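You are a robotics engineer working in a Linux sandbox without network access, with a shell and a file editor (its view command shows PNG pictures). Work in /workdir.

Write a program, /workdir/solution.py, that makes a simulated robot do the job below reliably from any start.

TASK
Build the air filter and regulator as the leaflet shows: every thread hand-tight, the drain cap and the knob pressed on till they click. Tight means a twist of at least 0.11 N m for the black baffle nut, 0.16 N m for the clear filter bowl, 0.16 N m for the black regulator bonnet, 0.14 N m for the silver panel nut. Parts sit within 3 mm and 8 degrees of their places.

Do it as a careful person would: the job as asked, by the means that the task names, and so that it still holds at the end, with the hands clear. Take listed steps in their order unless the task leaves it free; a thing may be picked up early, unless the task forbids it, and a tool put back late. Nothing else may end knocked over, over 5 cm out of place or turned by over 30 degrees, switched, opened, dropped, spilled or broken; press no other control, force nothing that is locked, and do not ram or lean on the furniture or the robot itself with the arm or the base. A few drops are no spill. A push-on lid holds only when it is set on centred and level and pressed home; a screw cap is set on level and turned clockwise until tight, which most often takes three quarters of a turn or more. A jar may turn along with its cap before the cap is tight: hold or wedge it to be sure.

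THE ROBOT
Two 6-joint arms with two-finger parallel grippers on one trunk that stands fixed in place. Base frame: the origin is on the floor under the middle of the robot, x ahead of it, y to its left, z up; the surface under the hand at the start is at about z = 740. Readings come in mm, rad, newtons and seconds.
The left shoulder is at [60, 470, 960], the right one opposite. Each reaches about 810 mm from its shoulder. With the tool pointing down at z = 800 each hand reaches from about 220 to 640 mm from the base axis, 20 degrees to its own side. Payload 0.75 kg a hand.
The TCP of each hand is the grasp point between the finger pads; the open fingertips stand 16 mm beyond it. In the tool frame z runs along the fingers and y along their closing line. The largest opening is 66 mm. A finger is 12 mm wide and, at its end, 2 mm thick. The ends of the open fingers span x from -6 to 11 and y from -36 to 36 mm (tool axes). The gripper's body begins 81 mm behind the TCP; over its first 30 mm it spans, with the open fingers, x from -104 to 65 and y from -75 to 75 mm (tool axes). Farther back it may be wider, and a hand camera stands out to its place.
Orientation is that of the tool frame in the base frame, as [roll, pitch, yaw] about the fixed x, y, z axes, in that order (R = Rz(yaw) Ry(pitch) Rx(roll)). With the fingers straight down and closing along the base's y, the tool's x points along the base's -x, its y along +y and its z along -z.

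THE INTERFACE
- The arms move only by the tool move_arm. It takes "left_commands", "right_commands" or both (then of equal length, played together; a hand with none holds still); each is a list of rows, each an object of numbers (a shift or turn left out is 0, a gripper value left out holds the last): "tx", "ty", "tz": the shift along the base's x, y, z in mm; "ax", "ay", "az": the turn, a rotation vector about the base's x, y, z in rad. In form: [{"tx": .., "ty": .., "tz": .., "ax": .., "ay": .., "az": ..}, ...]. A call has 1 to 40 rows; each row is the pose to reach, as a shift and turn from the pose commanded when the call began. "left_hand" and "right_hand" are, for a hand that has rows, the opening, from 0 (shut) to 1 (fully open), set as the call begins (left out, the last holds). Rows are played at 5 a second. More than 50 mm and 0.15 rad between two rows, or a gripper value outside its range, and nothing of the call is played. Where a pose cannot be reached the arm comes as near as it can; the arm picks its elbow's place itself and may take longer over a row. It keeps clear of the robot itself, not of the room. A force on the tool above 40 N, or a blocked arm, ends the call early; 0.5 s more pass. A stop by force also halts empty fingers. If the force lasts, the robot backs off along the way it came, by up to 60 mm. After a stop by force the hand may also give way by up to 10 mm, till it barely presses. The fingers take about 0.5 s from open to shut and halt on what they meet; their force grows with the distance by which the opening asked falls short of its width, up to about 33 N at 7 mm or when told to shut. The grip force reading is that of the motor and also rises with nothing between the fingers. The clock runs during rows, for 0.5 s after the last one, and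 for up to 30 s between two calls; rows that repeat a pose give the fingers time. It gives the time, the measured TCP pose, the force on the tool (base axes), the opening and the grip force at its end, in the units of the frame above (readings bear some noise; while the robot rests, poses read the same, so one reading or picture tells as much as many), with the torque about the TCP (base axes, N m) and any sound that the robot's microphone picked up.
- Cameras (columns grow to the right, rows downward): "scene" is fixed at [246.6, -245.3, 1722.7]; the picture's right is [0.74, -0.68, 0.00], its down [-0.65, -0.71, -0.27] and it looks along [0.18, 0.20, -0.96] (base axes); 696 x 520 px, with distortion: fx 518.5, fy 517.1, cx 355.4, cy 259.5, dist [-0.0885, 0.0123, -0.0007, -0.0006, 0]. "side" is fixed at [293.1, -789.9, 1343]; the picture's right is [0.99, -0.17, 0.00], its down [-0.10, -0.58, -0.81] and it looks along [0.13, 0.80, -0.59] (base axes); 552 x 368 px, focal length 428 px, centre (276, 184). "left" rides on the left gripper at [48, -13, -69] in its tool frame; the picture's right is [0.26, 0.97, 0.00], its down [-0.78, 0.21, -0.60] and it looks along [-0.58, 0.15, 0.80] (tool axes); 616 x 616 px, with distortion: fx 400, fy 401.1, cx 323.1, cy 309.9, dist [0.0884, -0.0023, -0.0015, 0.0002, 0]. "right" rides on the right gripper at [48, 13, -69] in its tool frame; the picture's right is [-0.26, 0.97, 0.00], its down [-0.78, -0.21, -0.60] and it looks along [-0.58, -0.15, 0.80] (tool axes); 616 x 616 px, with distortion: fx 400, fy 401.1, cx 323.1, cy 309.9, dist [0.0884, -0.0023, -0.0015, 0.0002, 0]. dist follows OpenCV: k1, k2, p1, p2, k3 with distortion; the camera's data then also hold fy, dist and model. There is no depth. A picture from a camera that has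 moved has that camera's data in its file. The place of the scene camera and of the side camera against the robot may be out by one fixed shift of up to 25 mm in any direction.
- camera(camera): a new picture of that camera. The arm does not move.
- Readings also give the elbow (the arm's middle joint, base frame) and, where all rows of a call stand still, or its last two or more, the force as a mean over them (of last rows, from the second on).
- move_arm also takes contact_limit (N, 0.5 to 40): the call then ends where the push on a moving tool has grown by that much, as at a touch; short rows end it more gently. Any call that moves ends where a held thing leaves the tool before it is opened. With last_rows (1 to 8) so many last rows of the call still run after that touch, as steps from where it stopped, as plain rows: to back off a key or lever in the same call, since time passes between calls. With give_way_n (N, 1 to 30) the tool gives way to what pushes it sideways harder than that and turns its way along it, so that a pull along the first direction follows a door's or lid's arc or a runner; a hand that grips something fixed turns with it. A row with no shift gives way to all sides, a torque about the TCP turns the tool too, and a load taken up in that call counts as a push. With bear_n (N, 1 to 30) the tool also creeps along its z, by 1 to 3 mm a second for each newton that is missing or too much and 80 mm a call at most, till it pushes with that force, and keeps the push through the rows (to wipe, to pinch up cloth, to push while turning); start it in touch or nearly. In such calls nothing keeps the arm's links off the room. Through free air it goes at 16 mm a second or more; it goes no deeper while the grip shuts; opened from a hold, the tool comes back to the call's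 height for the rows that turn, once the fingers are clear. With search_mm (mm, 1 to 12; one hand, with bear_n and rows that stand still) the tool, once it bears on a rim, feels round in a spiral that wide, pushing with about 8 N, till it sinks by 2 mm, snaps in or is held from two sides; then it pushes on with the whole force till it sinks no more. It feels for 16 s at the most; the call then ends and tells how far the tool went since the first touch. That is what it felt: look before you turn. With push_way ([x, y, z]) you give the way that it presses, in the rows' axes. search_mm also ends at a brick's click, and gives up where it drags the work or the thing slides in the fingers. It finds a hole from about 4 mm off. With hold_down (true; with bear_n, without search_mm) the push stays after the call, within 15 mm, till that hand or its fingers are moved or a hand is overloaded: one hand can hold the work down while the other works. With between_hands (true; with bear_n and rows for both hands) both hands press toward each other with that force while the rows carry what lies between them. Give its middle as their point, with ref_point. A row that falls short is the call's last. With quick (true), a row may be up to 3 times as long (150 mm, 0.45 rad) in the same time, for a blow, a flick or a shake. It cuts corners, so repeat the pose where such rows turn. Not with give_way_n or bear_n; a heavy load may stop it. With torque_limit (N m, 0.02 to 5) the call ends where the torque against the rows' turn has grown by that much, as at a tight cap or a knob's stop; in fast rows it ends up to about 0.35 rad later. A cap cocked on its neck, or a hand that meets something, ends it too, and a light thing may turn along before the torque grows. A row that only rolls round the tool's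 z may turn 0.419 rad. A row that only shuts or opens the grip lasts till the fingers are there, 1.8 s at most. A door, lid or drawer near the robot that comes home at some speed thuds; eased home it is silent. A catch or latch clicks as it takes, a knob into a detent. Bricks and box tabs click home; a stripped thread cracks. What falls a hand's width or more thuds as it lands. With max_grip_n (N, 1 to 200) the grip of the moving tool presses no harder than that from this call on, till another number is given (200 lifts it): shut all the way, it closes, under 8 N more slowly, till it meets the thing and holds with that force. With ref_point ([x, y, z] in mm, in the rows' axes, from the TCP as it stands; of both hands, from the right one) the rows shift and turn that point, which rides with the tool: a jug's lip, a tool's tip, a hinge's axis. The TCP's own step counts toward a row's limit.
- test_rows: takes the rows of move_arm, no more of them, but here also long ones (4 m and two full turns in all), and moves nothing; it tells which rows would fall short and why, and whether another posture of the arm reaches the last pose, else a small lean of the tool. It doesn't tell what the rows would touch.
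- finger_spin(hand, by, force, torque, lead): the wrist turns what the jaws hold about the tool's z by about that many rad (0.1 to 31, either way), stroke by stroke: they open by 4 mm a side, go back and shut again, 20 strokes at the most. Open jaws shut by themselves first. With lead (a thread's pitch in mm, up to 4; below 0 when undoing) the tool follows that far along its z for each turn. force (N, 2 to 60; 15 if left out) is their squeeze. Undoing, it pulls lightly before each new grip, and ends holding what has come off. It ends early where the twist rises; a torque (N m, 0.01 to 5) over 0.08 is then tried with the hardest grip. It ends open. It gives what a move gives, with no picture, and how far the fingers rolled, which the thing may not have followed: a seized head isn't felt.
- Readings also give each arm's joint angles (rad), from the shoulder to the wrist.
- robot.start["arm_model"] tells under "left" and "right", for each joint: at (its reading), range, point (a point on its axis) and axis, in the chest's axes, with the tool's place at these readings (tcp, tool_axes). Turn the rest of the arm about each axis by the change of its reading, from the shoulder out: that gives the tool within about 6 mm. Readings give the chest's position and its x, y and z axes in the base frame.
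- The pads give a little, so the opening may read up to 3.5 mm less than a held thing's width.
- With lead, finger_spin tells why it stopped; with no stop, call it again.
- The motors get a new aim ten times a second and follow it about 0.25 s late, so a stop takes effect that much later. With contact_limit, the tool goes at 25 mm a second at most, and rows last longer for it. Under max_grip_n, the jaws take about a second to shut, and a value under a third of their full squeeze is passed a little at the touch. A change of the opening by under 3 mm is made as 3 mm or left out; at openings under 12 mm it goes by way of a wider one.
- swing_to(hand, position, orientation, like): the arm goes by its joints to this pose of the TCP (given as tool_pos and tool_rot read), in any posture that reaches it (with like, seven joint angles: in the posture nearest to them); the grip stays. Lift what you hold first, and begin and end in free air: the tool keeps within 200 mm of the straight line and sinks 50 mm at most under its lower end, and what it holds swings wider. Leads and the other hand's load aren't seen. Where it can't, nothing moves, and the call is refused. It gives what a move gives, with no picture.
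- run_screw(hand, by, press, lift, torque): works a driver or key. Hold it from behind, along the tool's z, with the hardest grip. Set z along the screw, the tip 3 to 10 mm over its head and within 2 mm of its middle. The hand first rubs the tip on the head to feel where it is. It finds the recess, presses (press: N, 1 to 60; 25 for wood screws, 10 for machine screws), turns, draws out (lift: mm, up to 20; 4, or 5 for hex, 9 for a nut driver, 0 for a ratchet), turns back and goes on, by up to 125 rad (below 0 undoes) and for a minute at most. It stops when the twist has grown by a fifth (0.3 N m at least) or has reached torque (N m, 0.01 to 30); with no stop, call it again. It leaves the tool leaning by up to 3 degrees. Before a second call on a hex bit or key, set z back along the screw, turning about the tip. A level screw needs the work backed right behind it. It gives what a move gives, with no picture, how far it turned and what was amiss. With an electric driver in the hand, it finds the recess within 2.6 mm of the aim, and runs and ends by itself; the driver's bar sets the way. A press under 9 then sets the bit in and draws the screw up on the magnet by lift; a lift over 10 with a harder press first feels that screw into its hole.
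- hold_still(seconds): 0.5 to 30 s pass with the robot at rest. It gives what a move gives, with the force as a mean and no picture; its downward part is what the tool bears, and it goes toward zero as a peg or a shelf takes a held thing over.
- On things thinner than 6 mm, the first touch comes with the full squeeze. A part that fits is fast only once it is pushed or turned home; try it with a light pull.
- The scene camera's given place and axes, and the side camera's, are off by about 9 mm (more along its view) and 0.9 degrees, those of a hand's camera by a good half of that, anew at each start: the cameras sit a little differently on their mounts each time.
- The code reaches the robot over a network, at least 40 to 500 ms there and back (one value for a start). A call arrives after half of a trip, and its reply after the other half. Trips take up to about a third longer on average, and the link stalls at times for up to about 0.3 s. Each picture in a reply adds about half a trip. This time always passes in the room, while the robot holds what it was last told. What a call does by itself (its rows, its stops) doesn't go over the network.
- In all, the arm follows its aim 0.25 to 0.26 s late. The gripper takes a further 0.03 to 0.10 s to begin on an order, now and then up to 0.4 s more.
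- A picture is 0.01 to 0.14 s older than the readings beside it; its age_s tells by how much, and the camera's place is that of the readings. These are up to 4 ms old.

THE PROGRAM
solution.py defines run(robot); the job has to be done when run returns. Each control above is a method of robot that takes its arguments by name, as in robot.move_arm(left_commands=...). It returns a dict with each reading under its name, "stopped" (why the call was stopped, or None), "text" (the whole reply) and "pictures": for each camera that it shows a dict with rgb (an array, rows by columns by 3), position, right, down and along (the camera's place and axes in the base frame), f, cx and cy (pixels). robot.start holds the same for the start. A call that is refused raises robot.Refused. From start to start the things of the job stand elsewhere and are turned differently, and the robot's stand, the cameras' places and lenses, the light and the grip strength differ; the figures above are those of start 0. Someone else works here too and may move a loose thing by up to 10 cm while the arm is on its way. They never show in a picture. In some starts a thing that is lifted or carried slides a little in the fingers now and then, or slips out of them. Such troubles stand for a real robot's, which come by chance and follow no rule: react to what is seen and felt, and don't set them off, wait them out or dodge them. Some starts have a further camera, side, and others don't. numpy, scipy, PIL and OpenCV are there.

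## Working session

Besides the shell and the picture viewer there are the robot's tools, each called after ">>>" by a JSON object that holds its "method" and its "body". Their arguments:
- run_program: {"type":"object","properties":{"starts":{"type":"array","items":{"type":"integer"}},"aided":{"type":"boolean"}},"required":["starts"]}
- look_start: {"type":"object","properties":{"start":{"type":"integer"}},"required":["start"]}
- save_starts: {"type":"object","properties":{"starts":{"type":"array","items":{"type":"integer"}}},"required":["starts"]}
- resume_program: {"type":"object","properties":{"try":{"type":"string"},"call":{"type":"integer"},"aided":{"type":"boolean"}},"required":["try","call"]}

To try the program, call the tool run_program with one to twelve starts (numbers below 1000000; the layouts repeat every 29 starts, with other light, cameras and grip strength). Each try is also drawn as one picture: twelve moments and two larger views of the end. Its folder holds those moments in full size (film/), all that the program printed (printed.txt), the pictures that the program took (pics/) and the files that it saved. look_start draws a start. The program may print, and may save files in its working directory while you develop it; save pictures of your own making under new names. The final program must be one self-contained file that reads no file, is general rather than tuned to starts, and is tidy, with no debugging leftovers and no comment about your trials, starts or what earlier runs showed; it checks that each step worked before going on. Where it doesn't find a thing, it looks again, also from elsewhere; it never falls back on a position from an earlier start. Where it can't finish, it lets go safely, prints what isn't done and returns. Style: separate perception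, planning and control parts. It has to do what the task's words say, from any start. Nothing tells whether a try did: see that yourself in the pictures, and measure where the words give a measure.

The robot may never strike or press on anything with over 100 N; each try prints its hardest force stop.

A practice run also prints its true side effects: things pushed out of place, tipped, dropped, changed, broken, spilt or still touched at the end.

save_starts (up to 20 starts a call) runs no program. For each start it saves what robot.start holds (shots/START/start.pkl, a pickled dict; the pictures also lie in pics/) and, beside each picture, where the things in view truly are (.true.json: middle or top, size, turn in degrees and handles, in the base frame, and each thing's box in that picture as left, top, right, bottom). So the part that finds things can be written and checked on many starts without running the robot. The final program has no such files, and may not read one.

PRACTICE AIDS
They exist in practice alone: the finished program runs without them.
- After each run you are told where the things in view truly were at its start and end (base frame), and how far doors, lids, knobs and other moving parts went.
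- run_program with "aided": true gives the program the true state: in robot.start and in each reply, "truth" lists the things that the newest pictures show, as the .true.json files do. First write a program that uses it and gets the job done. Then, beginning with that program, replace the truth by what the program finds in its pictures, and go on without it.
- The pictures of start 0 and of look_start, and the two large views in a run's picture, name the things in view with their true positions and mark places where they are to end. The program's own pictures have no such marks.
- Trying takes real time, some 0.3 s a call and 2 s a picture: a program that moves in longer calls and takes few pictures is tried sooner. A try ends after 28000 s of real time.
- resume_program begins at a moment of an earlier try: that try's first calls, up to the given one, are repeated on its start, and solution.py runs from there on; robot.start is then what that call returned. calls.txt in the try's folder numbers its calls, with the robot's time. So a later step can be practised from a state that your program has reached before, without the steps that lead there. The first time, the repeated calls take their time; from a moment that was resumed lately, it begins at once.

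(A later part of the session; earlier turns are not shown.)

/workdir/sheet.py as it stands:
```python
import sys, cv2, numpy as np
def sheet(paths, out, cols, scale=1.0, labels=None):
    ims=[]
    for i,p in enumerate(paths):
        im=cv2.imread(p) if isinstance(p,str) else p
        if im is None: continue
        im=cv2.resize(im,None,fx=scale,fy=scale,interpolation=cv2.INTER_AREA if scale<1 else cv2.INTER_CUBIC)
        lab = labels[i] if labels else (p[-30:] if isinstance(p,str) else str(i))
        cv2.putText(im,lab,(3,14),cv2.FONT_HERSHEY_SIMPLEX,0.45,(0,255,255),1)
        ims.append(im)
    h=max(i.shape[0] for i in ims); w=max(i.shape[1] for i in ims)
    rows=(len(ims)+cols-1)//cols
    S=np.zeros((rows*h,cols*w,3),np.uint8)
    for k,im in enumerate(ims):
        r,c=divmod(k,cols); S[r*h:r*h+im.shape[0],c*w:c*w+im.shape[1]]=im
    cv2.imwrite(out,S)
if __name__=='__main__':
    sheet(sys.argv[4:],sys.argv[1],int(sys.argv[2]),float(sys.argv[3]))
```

```bash
cd /workdir; cat src/50_planning.py
```

```text
# =====================================================================================
# Planning: where the gripper has room, and how a part gets from where it is to its seat
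# =====================================================================================

TILTS = np.radians(np.arange(-150, 151, 5))
SPINS = np.radians(np.arange(0, 360, 10))


class Obstacles:
    """The room, the body and the known parts, as upright columns."""

    def __init__(self, scene, without=None):
        things = [(ROOM_SHAPES, np.eye(4)), (BODY_SHAPES + STANDS + LEAFLET + [STUD_ROOM], scene.body.pose)]
        things += [(part.shapes, part.pose) for part in scene.parts if part.known and part is not without]
        self.columns = np.array([column for shapes, pose in things for shape in shapes
                                 for column in shape.columns(pose)], np.float32)

    def distance(self, points):
        """How far each point is from the nearest column, up to 30 mm."""
        points, nearest = points.astype(np.float32), np.full(points.shape[:-1], 30, np.float32)
        middle = points.reshape(-1, 3).mean(0)
        spread = np.linalg.norm(points[..., :2] - middle[:2], axis=-1).max()
        for column in self.columns[beside(self.columns, middle) < spread + 30]:
            low = points[..., 2] < column[6] + 30
            off, above = beside(column, points[low])[:, 0], points[low][:, 2] - column[6]
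            nearest[low] = np.minimum(nearest[low], np.where(off > 0, np.hypot(off, np.maximum(above, 0)), above))
        return nearest


@lru_cache(maxsize=None)
def gripper_skin(hand, opening):
    """Points on the gripper, and how much room each wants."""
    fingers = [shape.skin(9) for shape in finger_shapes(opening)]
    points = np.vstack(fingers + [shape.skin(14) for shape in GRIPPER_SHAPES[hand]])
    points = points[points[:, 2] > -150]
    return points, np.clip(0.06 * (17 - points[:, 2]), 0.2, 5)


def crowding(obstacles, hand, opening, tools):
    """The cost of having the gripper in each of these poses."""
    points, wanted = gripper_skin(hand, round(opening))
    room = obstacles.distance(points @ np.swapaxes(tools[:, :3, :3], 1, 2) + tools[:, None, :3, 3]) - wanted
    tips = points[:, 2] > 10
    cost = 2 * np.exp(-room[:, ~tips].min(1) / 4) + np.exp(-room[:, tips].min(1) / 1.5)
    return np.where(room.min(1) > 0, cost, np.inf)


def strain(angles):
    """The cost of an arm's posture: it is least sure when stretched, or with its wrist wound up."""
    cost = (6 * np.maximum(1.1 - angles[..., 2], 0) ** 2 + 4 * np.maximum(0.5 - angles[..., 4], 0) ** 2
            + 0.05 * (angles[..., 3] ** 2 + angles[..., 5] ** 2))
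    return np.where(joint_room(angles) > 0, cost, np.inf)


@dataclass
class Grasp:
    """The pinch lies on the part's axis. The tool leans from that axis by the tilt, toward the spin."""
    hand: str
    hold: Hold
    tilt: float
    spin: float

    @property
    def opening(self):
        return min(self.hold.width + self.hold.room, FULL_OPENING)

    @property
    def pinch(self):
        return np.array([self.hold.across, self.hold.aside, 17 - self.hold.depth])

    @property
    def tool(self):
        """In the part's frame."""
        return frame(UP * self.hold.height, tool_axes(self.spin, self.tilt)) @ frame(-self.pinch)


class Access:
    """How well a part in some pose can be taken or left: costs and best spins by hand, hold and tilt."""

    def __init__(self, scene, obstacles, holds, pose, lift=40.0, tilts=(-3, 3)):
        self.holds, self.pose = holds, pose
        self.costs = np.full((len(HANDS), len(holds), len(TILTS), len(SPINS)), np.inf)
        tilt, spin = np.meshgrid(TILTS, SPINS, indexing="ij")
        for (i, hand), (j, hold) in product(enumerate(HANDS), enumerate(holds)):
            grasps = Grasp(hand, hold, tilt, spin)
            tools = pose @ grasps.tool
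            lean, slope = np.arccos(np.clip(-tools[..., 2, 2], -1, 1)), np.abs(tools[..., 2, 1])
            fit = (lean < 1.1) & (slope < 0.35) & (tilt > tilts[0]) & (tilt < tilts[1])
            tools = tools[fit]
            angles_for = scene.hands[hand].angles_for
            cost = (np.maximum(strain(angles_for(tools)), strain(angles_for(shifted(tools, lift * UP))))
                    + lean[fit] ** 2 + 10 * slope[fit] ** 2)
            open_ = np.isfinite(cost)
            if open_.any():
                cost[open_] += crowding(obstacles, hand, grasps.opening, tools[open_])
            self.costs[i, j][fit] = cost
        self.best = self.costs.min(-1)

    def grasp(self, index):
        hand, hold, tilt = index
        return Grasp(HANDS[hand], self.holds[hold], TILTS[tilt], SPINS[self.costs[index].argmin()])


class Transfer:
    """One carry: the best way to take a part from one pose and leave it in another."""

    EFFORT = 1.5

    def __init__(self, source, goal):
        costs = source.best + goal.best
        index = np.unravel_index(costs.argmin(), costs.shape)
        self.cost = costs[index] + self.EFFORT
        self.take, self.leave, self.goal = source.grasp(index), goal.grasp(index), goal


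def free_spots(scene, obstacles, radius, count):
    """Roomy places on the mat, well apart."""
    grid = np.array(list(product(np.arange(-160, 90, 12), np.arange(-270, 310, 12), [0])))
    grid = apply(scene.body.pose, grid[(grid > MAT.low + radius + 8)[:, :2].all(1)
                                       & (grid < MAT.high - radius - 8)[:, :2].all(1)])
    grid[:, 2] = MAT_TOP
    standing = obstacles.columns[obstacles.columns[:, 6] > MAT_TOP + 2]
    room, spots = beside(standing, grid).min(1), []
    while len(spots) < count and room.max() > radius + 12:
        spots.append(grid[room.argmax()])
        room[np.linalg.norm(grid - spots[-1], axis=1) < 70] = 0
    return spots


def plan_route(scene, part):
    """The carries that bring a part to its seat: at once, or by way of places on the mat."""
    kind, obstacles = part.kind, Obstacles(scene, without=part)
    access = partial(Access, scene, obstacles, kind.holds)
    here = access(part.pose)
    seat = access(scene.seat_of(kind, kind.seat + kind.drop), lift=kind.entry - kind.seat + 15, tilts=(-0.01, 0.9))

    def cost(route):
        return sum(transfer.cost for transfer in route)

    routes = [[Transfer(here, seat)]]
    if cost(routes[0]) > 7:
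        stands = [access(frame(spot)) for spot in free_spots(scene, obstacles, kind.radius, 7)]
        routes += [[Transfer(here, stand), Transfer(stand, seat)] for stand in stands]
        if min(map(cost, routes)) > 12:
            for spot, heading in product(free_spots(scene, obstacles, part.reach, 4), SPINS[::4]):
                way = about_z(heading)[:, 0]
                bed = access(pointing(spot + UP * kind.radius - way * kind.height / 2, way))
                routes += [[Transfer(here, bed), Transfer(bed, stand), Transfer(stand, seat)] for stand in stands]
    route = min(routes, key=cost)
    return route if np.isfinite(cost(route)) else None


def plan_stroke(scene, part):
    """The grasps, in clockwise order, of the widest easy stroke that turns a part on its thread."""
    kind = part.kind
    holds = [Hold(hold.height - hold.depth, hold.width, 0, across=2) for hold in kind.holds]
    access = Access(scene, Obstacles(scene, without=part), holds, scene.seat_of(kind), lift=12, tilts=(-0.01, 0.9))
    worths = 4.5 - np.minimum(access.costs, 100)
    runs = [sum(np.roll(worths, back, -1) for back in range(count)) for count in range(4, 15)]
    extra, hand, hold, tilt, first = np.unravel_index(np.argmax(runs), np.shape(runs))
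    if np.max(runs) < -10:
        return None
    return [Grasp(HANDS[hand], holds[hold], TILTS[tilt], spin)
            for spin in SPINS[first] - np.arange(0, SPINS[extra + 3] + 0.02, 0.12)]


def plan_push(scene, part):
    access = Access(scene, Obstacles(scene, without=part), [part.kind.push], scene.seat_of(part.kind),
                    lift=25, tilts=(0.15, 0.7))
    return access.grasp(np.unravel_index(access.best.argmin(), access.best.shape))


def cruise_height(scene, held):
    """The height of the tool at which it, and what it holds, pass over everything."""
    top = max([scene.body.pose[2, 3] + STUD_TOP] + [
        column[-1] for part in scene.parts if part.known and part is not held
        for column in part.kind.shape.columns(part.pose)])
    return top + 45 + (0 if held is None else np.linalg.norm(held.seen_from(held.parent)[:3, 3]))


def flight(model, goal, height):
    """Joint angles that take a tool straight up to the height, across, and straight down to the goal."""
    def climb(tool):
        rise = max(height - tool[2, 3], 0)
        return shifted(tool, np.outer(np.linspace(0, rise, int(rise / 25) + 2), UP))

    up, down = climb(model.tool.pose), climb(goal)[::-1]
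    ends = model.angles_for(np.array([up[-1], down[0]]))
    across = model.truly_at(np.linspace(*ends, int(np.abs(ends[1] - ends[0]).max() / 0.12) + 2))
    across[:, 2, 3] = np.maximum(across[:, 2, 3], np.linspace(*across[[0, -1], 2, 3], len(across)))
    poses = np.concatenate([up, across, down])
    moves = np.r_[False, np.abs(np.diff(poses, axis=0)).max((1, 2)) > 0.02]
    return np.clip(model.angles_for(poses[moves] if moves.any() else poses[-1:]), *JOINT_RANGE)


def plan_view(scene, hand, point, distance, elevation, heading=None):
    """A tool pose from which its camera sees a point above the fingers, as near to the wish as may be."""
    model, obstacles = scene.hands[hand], Obstacles(scene)
    outward = np.arctan2(*(point - SHOULDER[hand])[1::-1])
    wish = outward if heading is None else heading
    far, tilt, spin = (grid.ravel() for grid in np.meshgrid(
        distance * np.array([1, 1.15, 1.35, 1.7]), np.radians(np.arange(-25, 66, 5)),
        outward + np.radians(np.arange(-70, 71, 10))))
    camera = model.camera.seen_from(model.tool)
    sight = camera[:3, :3] @ unit([0, -0.36, 1])
    tools = frame(point, tool_axes(spin, tilt)) @ frame(-camera[:3, 3] - np.outer(far, sight))
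    steepness = np.arcsin(-(tools[:, :3, :3] @ sight)[:, 2])
    cost = (0.3 * strain(model.angles_for(tools)) + 8 * (steepness - elevation) ** 2
            + 2 * wrap(spin - wish) ** 2 + 3 * (far / distance - 1))
    order = np.argsort(cost)[:120]
    points, _ = gripper_skin(hand, round(FULL_OPENING))
    for index in order[np.isfinite(cost[order])]:
        if obstacles.distance(apply(tools[index], points)).min() > 22:
            return tools[index]
    return None


def search_spots():
    """Places in the body's frame that cover where a part may lie."""
    low, high = WORK_AREA.low + [20, 120, 0], WORK_AREA.high - [40, 20, 0]
    spots = np.array(list(product(*np.linspace(low[:2], high[:2], 21).T, [0])))
    return spots[beside(GROUND[2:3], spots)[:, 0] > 5]


def next_spot(spots, last):
    """Where to look so as to see the most spots, above all those near where something last was."""
    def nearness(points, span):
        return np.exp(-(np.linalg.norm(spots[:, None] - points, axis=2) / span) ** 4)

    worth = 1 + (100 * nearness(np.array(last), 120).max(1) if last else 0.002 * (spots[:, 1] + 450))
    return spots[(worth @ nearness(spots, 150)).argmax()]


def parking(hand):
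    return frame(SHOULDER[hand] + [230, 90 * SENSE[hand], 60], tool_axes(0.35 * SENSE[hand], 0.2))


def aligned(tool, part, goal):
    """Where a tool must be for a part, which now has this pose with it, to stand at the goal."""
    tool = swung(tool, part[:3, 3], turn_between(part[:3, 2], goal[:3, 2]))
    return shifted(tool, goal[:3, 3] - part[:3, 3])
```

```bash
cd /workdir; cat src/60_control.py src/65_search.py src/70_job.py
```

```text
# =====================================================================================
# Control: the arms
# =====================================================================================

class Setback(Exception):
    """A step did not go as planned."""


def usual_lags(angles):
    """How far each joint rests from its aim after falling, and after rising."""
    out = (UPPER_ARM * np.sin(angles[1] + ELBOW_BEND) + FOREARM * np.sin(angles[1] + angles[2])) / 1000
    return np.array([[3, 8 + 73 * out, 13.5, 3, 3.5, 3.2], [-2.4, -9 + 28 * out, 0, -3, -2.5, -3]]) / 1000


class Arm:
    """Moves a hand to true poses. Each joint trails its aim by a lag that depends on the way
    it last moved, so the aim is led by that much, and the lags are learnt as it goes."""

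    def __init__(self, robot, scene, hand):
        self.robot, self.scene, self.hand, self.model = robot, scene, hand, scene.hands[hand]
        self.learnt = np.zeros((2, 6))
        self.aim, self.reply, self.held, self.adrift = None, robot.start, None, True

    @property
    def pose(self):
        return self.model.tool.pose

    def take(self, reply):
        self.reply = reply
        self.scene.follow(reply)

    def look(self):
        return Picture(self.robot.camera(camera=self.hand)["pictures"][self.hand])

    def swing(self, angles):
        """Goes through free air to these angles, after which the aim is known exactly."""
        tool = tool_at(self.hand, angles)
        place = {"position": tool[:3, 3].round(1).tolist(),
                 "orientation": Rotation.from_matrix(tool[:3, :3]).as_euler("xyz").round(3).tolist()}
        self.take(self.robot.swing_to(hand=self.hand, like=np.insert(angles, 2, 0).tolist(), **place))
        rotation = Rotation.from_euler("xyz", place["orientation"]).as_matrix()
        self.aim, self.adrift = joints_for(self.hand, frame(place["position"], rotation)), False

    def paced(self, aims, pace):
        """The aims with more in between, so that no row is too long."""
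        rows, last = [], self.aim
        for aim in aims:
            for count in range(1, 200):
                between = np.linspace(last, aim, count + 1)
                tools = tool_at(self.hand, between)
                steps = np.array([difference(*pair) for pair in zip(tools[1:], tools)])
                if (np.linalg.norm(steps.reshape(-1, 2, 3), axis=2) < [pace, 0.14]).all():
                    break
            rows.extend(between[1:])
            last = aim
        return rows

    def play(self, aims, pace=45, **options):
        aims = self.paced(aims, pace)
        while aims:
            origin = tool_at(self.hand, self.aim)
            steps = (difference(tool_at(self.hand, aim), origin) for aim in aims[:40])
            rows = [dict(zip(("tx", "ty", "tz", "ax", "ay", "az"), step.tolist()))
                    for step in takewhile(lambda step: np.linalg.norm(step[3:]) < 2.8, steps)]
            self.take(self.robot.move_arm(**{self.hand + "_commands": rows}, **options))
            self.aim, aims = aims[len(rows) - 1], aims[len(rows):]
            if any(words in self.reply["text"] for words in ("commanded pose is now", "out of reach")):
                self.aim, self.adrift = self.model.angles - usual_lags(self.model.angles).mean(0), True
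                raise Setback(self.reply["stopped"] or "the arm fell short")

    def follow(self, path, rest=2, pace=45, free=True, **options):
        """Leads the joints along a path of angles."""
        last, joints = self.model.angles, np.arange(6)
        lag, rising, asked, aims = last - self.aim, np.zeros(6, int), np.zeros(6, bool), []
        for angles in path:
            moving = np.abs(angles - last) > 3e-4
            rising, asked = np.where(moving, angles > last, rising), asked | moving
            wanted = np.where(asked, (usual_lags(angles) + self.learnt)[rising, joints], lag)
            if np.abs(wanted - lag).max() > 0.012:
                aims.append(last - lag - 0.8 * (wanted - lag))
            lag, last = wanted, np.where(moving, angles, last)
            aims.append(last - lag)
        self.play(aims + aims[-1:] * rest, pace, **options)
        if free and not self.adrift:
            self.learnt[rising, joints] += 0.25 * asked * np.clip(self.model.angles - last, -0.01, 0.01)

    def slide(self, goal, stride=20.0, **how):
        """Moves the tool in a straight line."""
        start = self.pose
        step = difference(goal, start)
        count = int(max(np.linalg.norm(step[:3]) / stride, np.linalg.norm(step[3:]) / 0.12)) + 1
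        line = np.array([nudged(start, step * share) for share in np.arange(1, count + 1) / count])
        self.follow(self.model.angles_for(line), **how)

    def push(self, force):
        """Adds a downward force at the fingertips, by straining each joint as much as that takes."""
        force = -force * UP
        wrench = np.r_[force, np.cross(17 * self.pose[:3, 2], force)] / 1000
        self.play([self.aim + tool_jacobian(self.hand, self.model.angles).T @ wrench / STIFFNESS] * 2, pace=5)

    def fly(self, goal):
        height = cruise_height(self.scene, self.held)
        if self.adrift:
            self.slide(shifted(self.pose, UP * max(height - self.pose[2, 3], 0)))
            self.swing(np.clip(self.model.angles, *JOINT_RANGE))
        self.follow(flight(self.model, goal, height))

    def park(self):
        if np.linalg.norm(self.pose[:3, 3] - parking(self.hand)[:3, 3]) > 40:
            self.fly(parking(self.hand))

    def set_fingers(self, opening, force=200):
        if abs(opening - self.model.opening) < 1 and self.held is None:
            return
        self.play([self.aim] * (7 if force < 200 else 3),
                  **{self.hand + "_hand": float(opening / FULL_OPENING), "max_grip_n": force})


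# =====================================================================================
# Control: looking for things
# =====================================================================================

class Crew:
    """Both arms, and the looking that they do."""

    SURE, LIKELY, POSSIBLE = 0.45, 0.22, 0.1

    def __init__(self, robot):
        self.robot, self.scene = robot, Scene(robot.start)
        self.arms = {hand: Arm(robot, self.scene, hand) for hand in HANDS}

    def other(self, arm):
        return next(other for other in self.arms.values() if other is not arm)

    def look(self, arm, *parts):
        """Takes a picture and says, for each of these parts, whether it showed as expected."""
        picture = arm.look()
        self.scene.sight(arm.hand, picture, self.scene.body, 0.6)
        return [self.scene.sight(arm.hand, picture, part) is not None for part in parts]

    def wake(self):
        """Finds how the cameras sit on the hands, where the body is, and how true the arms are."""
        scene = self.scene
        for hand, arm in self.arms.items():
            mounted = scene.sight_fingers(hand, Picture(self.robot.start["pictures"][hand]))
            arm.swing(joints_for(hand, parking(hand)))
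            if not mounted:
                scene.sight_fingers(hand, arm.look())
        if not any(scene.sight_body_from_afar(Picture(self.robot.camera(camera="scene")["pictures"]["scene"]))
                   for _ in range(3)):
            raise Setback("the body is nowhere to be seen")
        for hand, arm in self.arms.items():
            self.other(arm).park()
            for distance, elevation, heading in ((330, 1.0, None), (250, 0.6, 0)):
                arm.fly(plan_view(scene, hand, apply(scene.body.pose, 50 * UP), distance, elevation, heading))
                self.look(arm)

    def view(self, spot, distance, elevation):
        """What a camera sees of a spot in the body's frame."""
        point = apply(self.scene.body.pose, spot)
        arm = min(self.arms.values(), key=lambda arm: np.linalg.norm(point - SHOULDER[arm.hand]))
        self.other(arm).park()
        arm.set_fingers(FULL_OPENING)
        arm.fly(plan_view(self.scene, arm.hand, point, distance, elevation))
        picture = arm.look()
        self.scene.sight(arm.hand, picture, self.scene.body, 0.6)
        return Clutter(self.scene, arm.hand, picture)

    def search(self, parts):
        """Looks for parts, first where they were, until each has shown well or no place is left."""
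        scene, kinds = self.scene, [part.kind for part in parts]
        last = [apply(inverse(scene.body.pose), part.middle) for part in parts if part.known]
        for part in parts:
            part.known = False
        spots, finds, leads = search_spots(), [], list(last)
        for _ in range(20 + len(parts)):
            chosen = sorted_out(finds, self.POSSIBLE)
            doubtful = [find.middle for find in chosen if not find.close and (find.merit < self.SURE or last)]
            all_likely = sum(find.merit > self.LIKELY for find in chosen) == len(parts)
            if leads or doubtful and (all_likely or not len(spots)):
                spot = leads.pop() if leads else doubtful[-1]
                clutter = self.view(spot, 175, 1.1)
                finds = [find for find in finds if np.linalg.norm(find.middle - spot) > 25]
                for find in clutter.finds(kinds, closely=spot):
                    find.close = np.linalg.norm(find.middle - spot) < 45
                    finds.append(find)
            elif len(spots) and not all_likely:
                spot = next_spot(spots, last)
                clutter = self.view(spot, 320, 1.35)
                finds += clutter.finds(kinds)
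                spots = spots[~clutter.shows(spots, 20) & (np.linalg.norm(spots - spot, axis=1) > 50)]
            else:
                break
        for find in sorted_out(finds, self.POSSIBLE):
            part = parts[kinds.index(find.rest.kind)]
            part.lies(scene, find.pose, find.rest.spread)


# =====================================================================================
# The job
# =====================================================================================

class Job(Crew):
    def pick(self, part, grasp):
        arm, model = self.arms[grasp.hand], self.scene.hands[grasp.hand]
        self.other(arm).park()
        arm.set_fingers(grasp.opening)
        over = max(column[-1] for column in part.kind.shape.columns(part.pose)) - apply(part.pose, UP * grasp.hold.height)[2]
        arm.fly(shifted(part.pose @ grasp.tool, UP * (over + 35)))
        seen = self.look(arm, part)
        arm.slide(shifted(part.pose @ grasp.tool, UP * (over + 12)))
        seen += self.look(arm, part)
        if not any(seen):
            raise Setback("it is not where it was")
        arm.slide(shifted(part.pose @ grasp.tool, UP * 4), stride=8)
        self.look(arm, part)
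        arm.slide(part.pose @ grasp.tool)
        miss = difference(arm.pose, part.pose @ grasp.tool)
        arm.set_fingers(0, part.kind.squeeze)
        self.scene.pinched(arm.hand, part, grasp.pinch, grasp.hold.width)
        arm.held, before = part, part.seen_from(model.tool)
        arm.slide(shifted(arm.pose, UP * 25), stride=8)
        seen = self.look(arm, part)
        self.trace("pick", miss[:3], "width", model.opening, grasp.hold.width, seen, difference(part.seen_from(model.tool), before))

    def bring(self, arm, goal, **how):
        arm.slide(aligned(arm.pose, arm.held.pose, goal), **how)

    def carry(self, arm, grasp, goal):
        tool = goal @ grasp.tool
        arm.fly(aligned(tool, tool @ arm.held.seen_from(arm.model.tool), goal))

    def release(self, arm, grasp):
        self.scene.let_go(arm.held, (0.7, 0.7, 1.5, 0.02, 0.02, 0))
        arm.set_fingers(grasp.opening)
        arm.held = None

    def set_down(self, part, grasp, goal):
        arm = self.arms[grasp.hand]
        self.carry(arm, grasp, shifted(goal, 20 * UP))
        self.look(arm, part)
        self.bring(arm, shifted(goal, 5 * UP), stride=8)
        self.bring(arm, shifted(goal, -1 * UP), stride=2, free=False)
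        self.release(arm, grasp)
        arm.slide(shifted(arm.pose, UP * 20), stride=8)
        self.trace("set", self.look(arm, part), part.middle, part.pose[:3, 2] * 57.3)

    def watch(self, arm, kind, spin):
        """Sets the other hand's camera to look across what an arm does at a seat."""
        helper = self.other(arm)
        point = self.scene.seat_of(kind, kind.entry)[:3, 3]
        helper.set_fingers(FULL_OPENING)
        helper.fly(plan_view(self.scene, helper.hand, point, 230, 0.35, spin - SENSE[arm.hand] * np.pi / 2))

    def look_twice(self, arm, *parts):
        return np.add(self.look(arm, *parts), self.look(self.other(arm), *parts), dtype=int)

    def way_in(self, kind, height):
        """A part's pose at some height: on what guides it at first, and on the true axis in the end."""
        goal, guide = self.scene.seat_of(kind, height), self.scene.guide_of(kind)
        if guide is None:
            return goal
        off = (apply(guide.pose, UP * guide.kind.height) - goal[:3, 3]) * [1, 1, 0]
        return shifted(goal, off * np.clip((height - kind.seat) / (kind.entry - kind.seat - 3), 0, 1))

    def insert(self, part, grasp):
        arm, kind, scene = self.arms[grasp.hand], part.kind, self.scene
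        parts = [part] + list(filter(None, [scene.guide_of(kind)]))
        self.carry(arm, grasp, scene.seat_of(kind, kind.entry + 22))
        self.watch(arm, kind, grasp.spin)
        self.look_twice(arm, *parts)
        for above in (9, 3):
            self.bring(arm, self.way_in(kind, kind.entry + above))
            seen = self.look_twice(arm, *parts)
        self.trace("at", seen, self.off(part), self.off(parts[-1]))
        last = kind.seat + max(kind.drop, 1.2)
        for height in np.r_[np.arange(kind.entry - 4, last + 6, -10), last + 3, last]:
            self.bring(arm, self.way_in(kind, height), stride=3, free=False)
            if height == last + 3:
                self.look_twice(arm, part)
            self.trace("down", height, self.off(part), arm.reply[arm.hand + "_ft_force"])
            if self.off(part)[2] > height + 3:
                break
        self.trace("end", self.look_twice(arm, part), self.off(part))

    def withdraw(self, arm, part):
        arm.slide(shifted(arm.pose, UP * 30), stride=8)
        self.trace("left", self.look_twice(arm, part), self.off(part))

    def tighten(self, part):
        """Turns a part stroke by stroke until the motors show its twist, beyond what open fingers take."""
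        kind, scene = part.kind, self.scene
        stroke = plan_stroke(scene, part)
        arm, first = self.arms[stroke[0].hand], stroke[0]
        self.trace("stroke", first.hand, first.hold.height, np.degrees([first.tilt, first.spin, stroke[-1].spin]))

        def tools(grasps, higher):
            pose = scene.seat_of(kind, kind.seat + scene.on_seat(part)[0][2] + higher)
            return np.array([pose @ grasp.tool for grasp in grasps])

        def stages():
            for reached in range(3, len(stroke), 3):
                path = tools(stroke[reached - 2:reached + 1], -0.7)
                arm.follow(arm.model.angles_for(path), rest=0, free=False)
                yield reached, arm.reply[arm.hand + "_wrist_torque"][2], np.linalg.norm(difference(arm.pose, path[-1])[:2])

        def go_back(reached):
            arm.set_fingers(first.opening)
            arm.follow(arm.model.angles_for(tools(stroke[reached - 1::-1], 0)))

        self.other(arm).park()
        arm.set_fingers(first.opening)
        arm.fly(tools(stroke[:1], kind.height - first.hold.height + 12)[0])
        self.look(arm, part)
        arm.slide(tools(stroke[:1], 0)[0], stride=8)
        idle = {reached: torque for reached, torque, _ in stages()}
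        go_back(max(idle))
        grip, tight = 7.5 * kind.twist / (first.hold.width / 1000), False
        for count in range(40):
            arm.set_fingers(0, grip)
            log = []
            for reached, torque, astray in stages():
                tight = torque - idle[reached] > 1.25 * kind.twist + 0.04
                log.append((100 * (torque - idle[reached]), astray, arm.model.opening))
                if tight or astray > 3.5:
                    break
            go_back(reached)
            part.loosen((0.1, 0.1, 0.7, 0.002, 0.002, 0))
            self.trace(count, self.look(arm, part), self.off(part), self.tz(kind), *np.array(log).T)
            if tight:
                break
        arm.slide(tools(stroke[:1], kind.height - first.hold.height + 12)[0], stride=8)

    def press(self, part):
        kind, scene, grasp = part.kind, self.scene, plan_push(self.scene, part)
        arm = self.arms[grasp.hand]
        self.trace("push", grasp.hand, np.degrees([grasp.tilt, grasp.spin]))

        def tool(higher):
            return scene.seat_of(kind, kind.seat + scene.on_seat(part)[0][2] + higher) @ grasp.tool

        self.other(arm).park()
        arm.set_fingers(grasp.opening)
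        arm.fly(tool(25))
        self.look(arm, part)
        arm.slide(tool(6))
        self.look(arm, part)
        arm.slide(tool(0), stride=2, free=False)
        touch, home = arm.aim, scene.seat_of(kind) @ grasp.tool
        for force in range(3, 40, 3):
            arm.push(3)
            self.trace(force, difference(arm.pose, home)[:3], arm.reply[arm.hand + "_ft_force"])
            if "click" in arm.reply["text"]:
                break
        arm.play([touch], pace=10)
        arm.slide(tool(25))
        part.loosen((0.3, 0.3, 3, 0.01, 0.01, 0))
        self.trace("pressed", self.look(arm, part), self.off(part), self.tz(kind))

    def off(self, part):
        pose = part.seen_from(self.scene.body)
        return np.r_[pose[:3, 3] - part.kind.axis, np.degrees(pose[:2, 2])]
```

```bash
cd /workdir; cat dev/rec.py mk.sh; cat dev/e25.py; cat dev/ed.py; cat dev/fake.py
```

```text
# ---- dev only ----
import pickle, time, re, glob
np.set_printoptions(suppress=True, linewidth=200, precision=1)
class Rec:
    """records all calls"""
    def __init__(s, robot): s._r = robot; s.start = robot.start; s.Refused = robot.Refused; s.log = [dict(f='start', k={}, r=s._slim(robot.start))]; s.note = {}; s.base = 0; s.checks = {}
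    def _slim(s, r):
        d = dict(r); d['pictures'] = {c: {**p, 'rgb': cv2.imencode('.png', p['rgb'])[1]} for c, p in r.get('pictures', {}).items()}
        return d
    def n(s): return s.base + len(s.log) - 1
    def __getattr__(s, f):
        def call(**k):
            r = getattr(s._r, f)(**k); s.log.append(dict(f=f, k=k, r=s._slim(r), note=dict(s.note), n=s.n() + 1, fits=[]))
            odd = [l for l in r['text'].split('\n') if not re.match(r'(left|right)(_| joints allow)|time_s|chest|truth|stops so far', l) and l.strip()] if f != 'camera' else []
            if r.get('stopped') or odd: print('!!', s.n(), f, (' | '.join(odd) or r.get('stopped')).replace('; the commanded pose is now the measured one', ' [reset]')[:300])
            return r
        return call
    def save(s): pickle.dump(s.log, open('log.pkl', 'wb')); pickle.dump(s.checks, open('checks.pkl', 'wb'))
def truth_pose(t, kind):
    a, b = np.radians(t['yaw']), np.radians(t['tilt'])
    up = np.array([np.cos(a) * np.sin(b), np.sin(a) * np.sin(b), np.cos(b)])
    return pointing(np.array(t['centre']) - up * kind.height / 2, up)
def _fmt(x):
    if isinstance(x, np.ndarray) and x.shape == (6,): x = x * np.repeat([1, 57.3], 3)
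    return str(np.round(x, 1)) if isinstance(x, (float, np.floating)) else str(x)
def _trace(self, *a): print(' ', self.robot.n(), *map(_fmt, a))
Job.trace = _trace
REC = []
_fit = Scene.fit
def _logged_fit(self, hand, picture, link):
    cam = self.hands[hand].camera; before = link.seen_from(cam); s = _fit(self, hand, picture, link)
    if REC and 'fits' in REC[0].log[-1]:
        f = EdgeFit(picture, link.shapes, self.blockers(hand, link)); pose = before if s is None else s.pose
        REC[0].log[-1]['fits'].append(dict(name=link.kind.name if isinstance(link, Part) else 'body', before=before, pose=pose, doubt=self.belief.doubt(cam, link),
            support=s and s.support, surprise=s and s.surprise, px=picture.project(apply(pose, f.outline(pose)[:, 0])), state=get_state(REC[1]) if isinstance(link, Part) and False else None,
            camera=cam.pose, parts=[p.pose if p.known else None for p in self.parts], body=self.body.pose, tools={h: (m.tool.pose, m.opening) for h, m in self.hands.items()}))
    return s
Scene.fit = _logged_fit
def get_state(job):
    B = job.scene.belief; ix = {id(l): i for i, l in enumerate(B.links)}
    plain = lambda o, skip=(): {k: v for k, v in vars(o).items() if isinstance(v, (bool, int, float, str, np.ndarray, type(None))) and k not in skip}
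    return pickle.loads(pickle.dumps(dict(cov=B.covariance, links=[(ix.get(id(l.parent)), plain(l, ('parent',))) for l in B.links],
        hands={h: plain(m) for h, m in job.scene.hands.items()}, arms={h: (plain(a, ('held',)), ix.get(id(a.held))) for h, a in job.arms.items()})))
def set_state(job, st):
    B = job.scene.belief; B.covariance = st['cov']
    for l, (p, d) in zip(B.links, st['links']): l.parent = None if p is None else B.links[p]; vars(l).update(d)
    for h, m in job.scene.hands.items(): vars(m).update(st['hands'][h]); m.tool.shapes = finger_shapes(round(m.opening, 1))
    for h, a in job.arms.items():
        a.adrift = False; vars(a).update(st['arms'][h][0])
        i = st['arms'][h][1]; a.held = None if i is None else B.links[i]
def check(job, name):
    r = job.robot; r.checks[name] = (r.n(), get_state(job), r.first); print('CHECK', name, r.n())
def begin(robot, resume=None):
    robot = Rec(robot); robot.first = robot.log[0]['r']
    if resume:
        n, st, first = pickle.load(open(glob.glob('/workdir/runs/%s*/checks.pkl' % resume[0])[0], 'rb'))[resume[1]]
        now = robot.start; robot.first = first
        robot.start = {**first, 'pictures': {c: {**p, 'rgb': cv2.imdecode(p['rgb'], -1)} for c, p in first['pictures'].items()}}
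    job = Job(robot); REC[:] = [robot, job]
    if resume:
        set_state(job, st); robot.base = n
        if 'left_tool_pos' in now:
            print('resumed', [np.abs(difference(read_pose(now, h), job.scene.hands[h].read)).max().round(2) for h in HANDS]); job.scene.follow(now)
    return job
def aided_survey(job):
    sc, robot = job.scene, job.robot
    for h, arm in job.arms.items():
        ok = sc.sight_fingers(h, Picture(robot.start['pictures'][h]))
        arm.swing(joints_for(h, parking(h)))
        if not ok: print('fingers', h, sc.sight_fingers(h, arm.look()))
    T = {t['name']: t for t in robot.start['truth']}
    T.update({t['name']: t for t in robot.camera(camera='scene')['truth']})
    o = np.array(T['clear filter bowl']['centre'][:2]) - [540, 190]
    sc.body.put(None, frame((490 + o[0], -15 + o[1], 754)), (5, 5, 0.3, .001, .001, .01))
    for p in sc.parts:
        t = T[p.kind.name]; p.known = True
        p.put(sc.room, truth_pose(t, p.kind), (2, 2, .4, .004, .004, 0) if t['tilt'] == 0 else (2, 2, 2, .06, .06, 0))
    for h, arm in job.arms.items():
        job.other(arm).park()
        for dist, el, dh in ((300, 1.0, 0), (220, .5, .5), (220, .6, -.5)):
            pt = apply(sc.body.pose, UP * 50); arm.fly(plan_view(sc, h, pt, dist, el, np.arctan2(*(pt - SHOULDER[h])[1::-1]) + dh)); job.look(arm)
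def _tz(self, *kinds):
    T = {t['name']: t for t in self.robot.camera(camera='scene').get('truth', [])}
    return [(T[k.name]['centre'], T[k.name]['yaw'], T[k.name]['tilt']) if k.name in T else None for k in kinds]
Job.tz = _tz
Job.check = lambda self, name: check(self, name)
def run(robot):
    job = begin(robot, RESUME)
    try: go(job)
    except Setback as e: print('SETBACK', e)
    finally: job.robot.save()
#!/bin/sh
# usage: sh mk.sh dev/eN.py
cat src/*.py dev/rec.py "$@" > solution.py
RESUME=('034','on')
def go(job):
    sc=job.scene
    job.tighten(sc.parts[10])
    for i in range(11,16):
        p=sc.parts[i]; check(job,i)
        job.search([p]); r=plan_route(job.scene,p)
        print(p.kind.name,[(t.take.hand,t.take.hold.height,np.degrees([t.take.tilt,t.take.spin,t.leave.spin])) for t in r])
        for t in r[:-1]: job.pick(p,t.take); job.set_down(p,t.leave,t.goal.pose)
        t=r[-1]; job.pick(p,t.take); check(job,'held%d'%i); job.insert(p,t.leave); arm=job.arms[t.leave.hand]
        job.release(arm,t.leave); job.withdraw(arm,p)
        print(job.tz(p.kind)); check(job,'on%d'%i)
        if p.kind.twist: job.tighten(p)
        if p.kind.push: job.press(p)
    for a in job.arms.values(): a.park()
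def sub(p,*pairs):
    p='/workdir/'+p; s=open(p).read()
    for a,b in pairs:
        assert a in s,(p,a); s=s.replace(a,b)
    open(p,'w').write(s)
# kinematic stand-in for the robot, to catch coding slips
from lib import *
class Fake:
    Refused=type('Refused',(Exception,),{})
    def __init__(s,n):
        s.start=start(n); s.start['truth']=list(truth(n).values()); s.T={h:read_pose(s.start,h) for h in HANDS}; s.op={h:66. for h in HANDS}; s.calls=0; s.rows=0
    def rep(s):
        r=dict(text='',stopped=None,time_s=0); s.calls+=1
        for h in HANDS: r.update({h+'_tool_pos':s.T[h][:3,3],h+'_tool_rot':Rotation.from_matrix(s.T[h][:3,:3]).as_euler('xyz'),h+'_grip_width':s.op[h],h+'_grasp_force':0.,h+'_ft_force':[0,0,0],h+'_wrist_torque':[0,0,0]})
        return r
    def camera(s,camera): return dict(text='',pictures={camera:s.start['pictures'][camera]},truth=s.start['truth'])
    def swing_to(s,hand,position,orientation,like): s.T[hand]=frame(position,Rotation.from_euler('xyz',orientation).as_matrix()); return s.rep()
    def move_arm(s,**k):
        for h in HANDS:
            if h+'_commands' in k: s.T[h]=nudged(s.T[h],np.array(list(k[h+'_commands'][-1].values()))); s.rows+=len(k[h+'_commands'])
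            if h+'_hand' in k: s.op[h]=66*k[h+'_hand']
        return s.rep()
os.makedirs('/tmp/f',exist_ok=True); src=open('solution.py').read(); os.chdir('/tmp/f'); G={'__name__':'__main__'}; exec(compile(src,'solution.py','exec'),G)
G['Scene'].sight=lambda *a,**k:True
f=Fake(0); G['run'](f); print(f.calls,f.rows)
```

```bash
cd /workdir; cat lib.py; ls start0/pics v | head -40; ls runs | tail -5; cat runs/036_start0/printed.txt | tail -70 | cut -c1-260
```

```text
import glob as _g, json, pickle, glob, time, sys, os
for _f in sorted(_g.glob('/workdir/src/*.py')): exec(compile(open(_f).read(),_f,'exec'))
sys.path.insert(0,'/workdir')
from sheet import sheet
np.set_printoptions(suppress=True,linewidth=200,precision=2)
def truth(s):
    th={}
    for f in glob.glob(f'/workdir/shots/{s}/pics/*.true.json'):
        for t in json.load(open(f))['things']: th[t['name']]=t
    return th
def start(s): return pickle.load(open(f'/workdir/shots/{s}/start.pkl','rb'))
def draw(pic,uv,k=1,col=(0,255,255),box=None,gamma=0.7,im=None):
    if box is None: box=(0,0,pic.rgb.shape[1],pic.rgb.shape[0])
    if im is None:
        a=np.pad(pic.rgb,((400,400),(400,400),(0,0)))[box[1]+400:box[3]+400,box[0]+400:box[2]+400,::-1]
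        im=cv2.resize((255*(a/255.)**gamma).astype('u1'),None,fx=k,fy=k,interpolation=cv2.INTER_CUBIC)
    for u,v in np.asarray(uv).reshape(-1,2):
        if abs(u)<5000 and abs(v)<5000: cv2.circle(im,(int(round(((u-box[0]+.5)*k-.5)*16)),int(round(((v-box[1]+.5)*k-.5)*16))),10 if k<2 else 16,col,-1,cv2.LINE_AA,4)
    return im
def loadlog(run):
    L=pickle.load(open(glob.glob(f'/workdir/runs/{run}*/log.pkl')[0],'rb'))
    for d in L:
        for p in d['r'].get('pictures',{}).values(): p['rgb']=cv2.imdecode(p['rgb'],-1)
    return L
def wire(pic,T,corners,im,k=1,col=(0,255,255)):
    c=np.asarray(corners,float)
    for i in range(len(c)):
        for j in range(i):
            if (np.abs(c[i]-c[j])>1e-6).sum()==1:
                P=pic.project(apply(T,np.linspace(c[i],c[j],8)))
                cv2.polylines(im,[np.rint((P+.5)*k).astype(np.int32)],False,col,1,cv2.LINE_AA)
    return im
def box_corners(low, high): return np.array(list(product(*zip(low, high))), float)
def truth_pose(t, kind):
    a, b = np.radians(t['yaw']), np.radians(t['tilt'])
    up = np.array([np.cos(a) * np.sin(b), np.sin(a) * np.sin(b), np.cos(b)])
    return pointing(np.array(t['centre']) - up * kind.height / 2, up)
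def fitsheet(run,sel,k=1,half=None,cols=5,scale=1.,names=None):
    """sel: call numbers (or filter); crops about the fitted parts"""
    L=loadlog(run); ims=[]; lab=[]
    for d in L:
        if d['f']!='camera' or not (sel(d) if callable(sel) else d['n'] in sel): continue
        h=d['k']['camera']; pic=Picture(d['r']['pictures'][h]); F=[f for f in d['fits'] if f['name']!='body']
        box=None
        if half and F and len(F[-1]['px']): c=F[-1]['px'].mean(0).astype(int); box=(c[0]-half,c[1]-half,c[0]+half,c[1]+half)
        elif half: continue
        im=draw(pic,[],k,box=box)
        for f in d['fits']: im=draw(pic,f['px'],k,(0,255,255) if f['name']=='body' else (0,0,255),box,im=im)
        ims.append(im); lab.append('%d%s '%(d['n'],h[0])+' '.join('%s %.2f/%.0f'%(f['name'].split()[-1][:4],f['support'] or 0,f['surprise'] or 0) for f in d['fits']))
    sheet(ims,'/workdir/v/a.png',cols,scale,lab)
def survey_views(s,run='012'):
    L=pickle.load(open('/workdir/runs/%s_start%d/log.pkl'%(run,s),'rb')); V=[]
    for d in L:
        if d['f']=='camera' and d['k']['camera']!='scene' and d.get('fits'):
            h=d['k']['camera']; p=dict(d['r']['pictures'][h]); p['rgb']=cv2.imdecode(p['rgb'],-1); f=d['fits'][0]
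            cam=f['body']@inverse(f['pose']); fix=cam@inverse(f['camera'])
            V.append(dict(n=d['n'],hand=h,pic=Picture(p),camera=cam,body=f['body'],support=f['support'],tools={k:((fix if k==h else np.eye(4))@t,o) for k,(t,o) in f['tools'].items()}))
    return V
class _L:
    def __init__(s,**k): vars(s).update(k)
def view_scene(v,s=None):
    sc=Scene(start(0)); sc.body.put(None,v['body'],0)
    for h,m in sc.hands.items():
        t,o=v['tools'][h]; m.tool.put(None,t,0); m.tool.shapes=finger_shapes(round(o,1))
        if h==v['hand']: m.camera.put(None,v['camera'],0)
    return sc
start0/pics:
000_left.json
000_left.png
000_right.json
000_right.png
000_scene.json
000_scene.png
000_side.json
000_side.png

v:
a.png
b.png
032_start0
033_start0
034_start0
035_start0
036_start0
  898 6 [True] [-0.2  0.4 98.3 -0.2  0.1] [([490.0, -113.0, 857.0], 89.0, 0)] [  3.    7.    1.  229.2 286.5 171.9] [ 0.5  0.3  0.6 53.2 69.1 56.4] [  44.2   44.2   44.2 2532.7 2532.7 2532.7]
  909 7 [True] [-0.3  0.5 97.8 -0.2  0.1] [([490.0, -113.0, 857.0], -31.0, 0)] [  -1.     6.     4.   458.4  458.4 -171.9] [ 0.5  0.4  0.3 16.1 20.1 31.5] [  44.7   44.4   44.2 2532.7 2544.1 2532.7]
  919 8 [True] [-0.3  0.5 97.3 -0.3  0.1] [([490.0, -113.0, 856.0], -129.0, 0)] [-2.  5.  5.  2. 28.] [0.3 0.3 0.4 0.3 0.5] [44.4 44.4 44.4 44.4 44.2]
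CHECK 13 920
black bowl guard [('left', 54, array([ 35.,  10., 310.]))]
  935 pick [-1.6  0.1 -1.7] width 55.6 56.8 [True] [ 0.2 -0.2 -0.3  0.2  0.2 -0.2]
CHECK held13 935
  946 at [2] [  0.6   0.5 134.9   0.   -0.3] [  0.6   0.5 134.9   0.   -0.3]
  947 down 131.0 [ -0.2   1.1 128.5   0.   -0.2] [13.7, -14.7, 0.5]
  948 down 121.0 [ -0.4   0.9 121.1  -0.1  -0. ] [1.6, -2.2, 4.0]
  949 down 111.0 [ -0.    0.3 110.9  -0.   -0.1] [2.7, -2.2, 4.3]
  950 down 101.0 [ -0.2   0.3 100.8  -0.1  -0.1] [0.9, -1.7, 3.4]
  951 down 91.0 [-0.8  1.2 90.2  0.  -0.2] [2.0, -2.9, 3.7]
  952 down 81.0 [-0.4  0.5 81.4 -0.1 -0.1] [1.5, -3.8, 3.3]
  953 down 71.0 [-0.   0.7 72.1 -0.2  0.1] [3.4, -5.2, 7.6]
  954 down 61.0 [ 0.8  0.2 66.2 -0.4  0.3] [1.1, -2.8, 7.2]
  956 end [0] [ 0.5  0.2 66.3 -0.4  0.3]
  960 left [0] [ 0.5  0.2 66.3 -0.4  0.3]
[([491.0, -19.0, 832.0], -151.0, 0)]
CHECK on13 961
CHECK 14 961
blue adjusting knob [('right', 17, array([35., 90., 40.]))]
  975 pick [-1.9 -0.3 -2.4] width 41.1 42.4 [True] [ 0.  -0.3 -0.2  0.7 -0.2 -0.5]
CHECK held14 975
  985 at [2 1] [ -0.7  -0.7 139.2   0.4  -0.1] [-0.  -0.2 48.2 -0.  -0.3]
  986 down 133.2 [ -0.   -1.1 131.7   0.4   0.1] [-0.1, -0.7, 3.7]
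  987 down 123.2 [ -0.2  -0.3 123.5   0.1   0.3] [2.2, 0.3, 4.1]
  990 down 119.2 [ -0.3   0.  119.2   0.1   0.2] [2.0, 1.3, 4.0]
  991 down 116.2 [  0.1   0.3 115.8   0.1   0.2] [1.4, 1.2, 4.4]
  993 end [2] [ -0.    0.2 115.7   0.1   0.2]
  997 left [2] [ -0.1  -0.4 112.    0.1   0.1]
[([490.0, -114.0, 881.0], 173.0, 0)]
CHECK on14 998
  998 push right [15. 40.]
  1006 3 [-1.5  0.5 -2.7] [1.9, 1.8, -1.9]
  1007 6 [-2.   0.3 -2.7] [8.6, 6.9, 1.4]
  1008 9 [-2.5  0.  -2.7] [8.5, 8.0, 2.2]
  1009 12 [-3.1 -0.9 -2.8] [10.3, 7.7, 5.1]
  1010 15 [-4.2 -2.1 -2.8] [15.1, 12.1, 10.1]
  1011 18 [-5.1 -2.3 -3.1] [8.4, 6.2, 10.2]
  1012 21 [-6.2 -3.3 -3.7] [6.3, 5.4, 9.8]
  1013 24 [-6.7 -3.7 -3.9] [4.9, 3.7, 13.2]
!! 1014 move_arm heard: snap
  1014 27 [-6.9 -4.  -4.2] [10.7, 9.7, 15.8]
  1015 30 [-7.  -4.1 -4.3] [7.6, 5.8, 19.1]
  1016 33 [-7.  -4.2 -4.3] [10.3, 8.2, 22.2]
  1017 36 [-7.4 -4.4 -4.3] [18.0, 14.8, 28.4]
  1018 39 [-7.4 -4.5 -4.2] [8.0, 5.0, 26.2]
  1022 pressed [True] [ -0.1  -0.1 110.5  -0.    0. ] [([490.0, -113.0, 880.0], 174.0, 0)]
CHECK 15 1022
orange drain cap [('left', 8, array([ 30.,   0., 310.]))]
  1036 pick [ 1.7 -0.1  1.1] width 17.0 17.4 [True] [-0.   0.1 -0.3  0.2  0.3 -0.1]
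CHECK held15 1036
  1047 at [2 2] [ -0.2  -0.3 150.9   0.2   0.1] [-0.2  0.5 53.6  0.1 -0.2]
  1050 down 143.2 [  0.1   0.4 144.4   0.   -0.3] [2.9, -2.5, 4.0]
  1051 down 140.2 [ -0.2   0.3 141.    0.1  -0.4] [-1.3, -0.2, 2.7]
  1053 end [2] [  0.    0.3 140.9   0.1  -0.4]
  1057 left [2] [  0.1   0.1 140.7   0.3  -0.2]
[([490.0, -17.0, 902.0], -141.0, 0)]
CHECK on15 1058
  1058 push right [30. 50.]
  1066 3 [ 0.7 -0.5  2.3] [6.7, 8.7, 14.0]
  1067 6 [ 0.5 -0.9  2.2] [4.4, 5.3, 14.0]
  1068 9 [-0.1 -2.   1.6] [4.6, 5.6, 16.0]
  1069 12 [-1.1 -2.9  1.9] [0.3, 0.1, 16.9]
  1070 15 [-1.6 -3.6  1.7] [4.7, 5.1, 19.0]
  1071 18 [-1.7 -3.8  1.6] [14.9, 15.7, 26.2]
  1072 21 [-3.1 -5.5  1.2] [2.4, 1.6, 26.4]
!! 1073 move_arm stopped in row 3 (right hand): the force on the tool passed its limit at 40 N (the readings are from after the stop) [reset]
SETBACK stopped in row 3 (right hand): the force on the tool passed its limit at 40 N (the readings are from after the stop); the commanded pose is now the measured one
```

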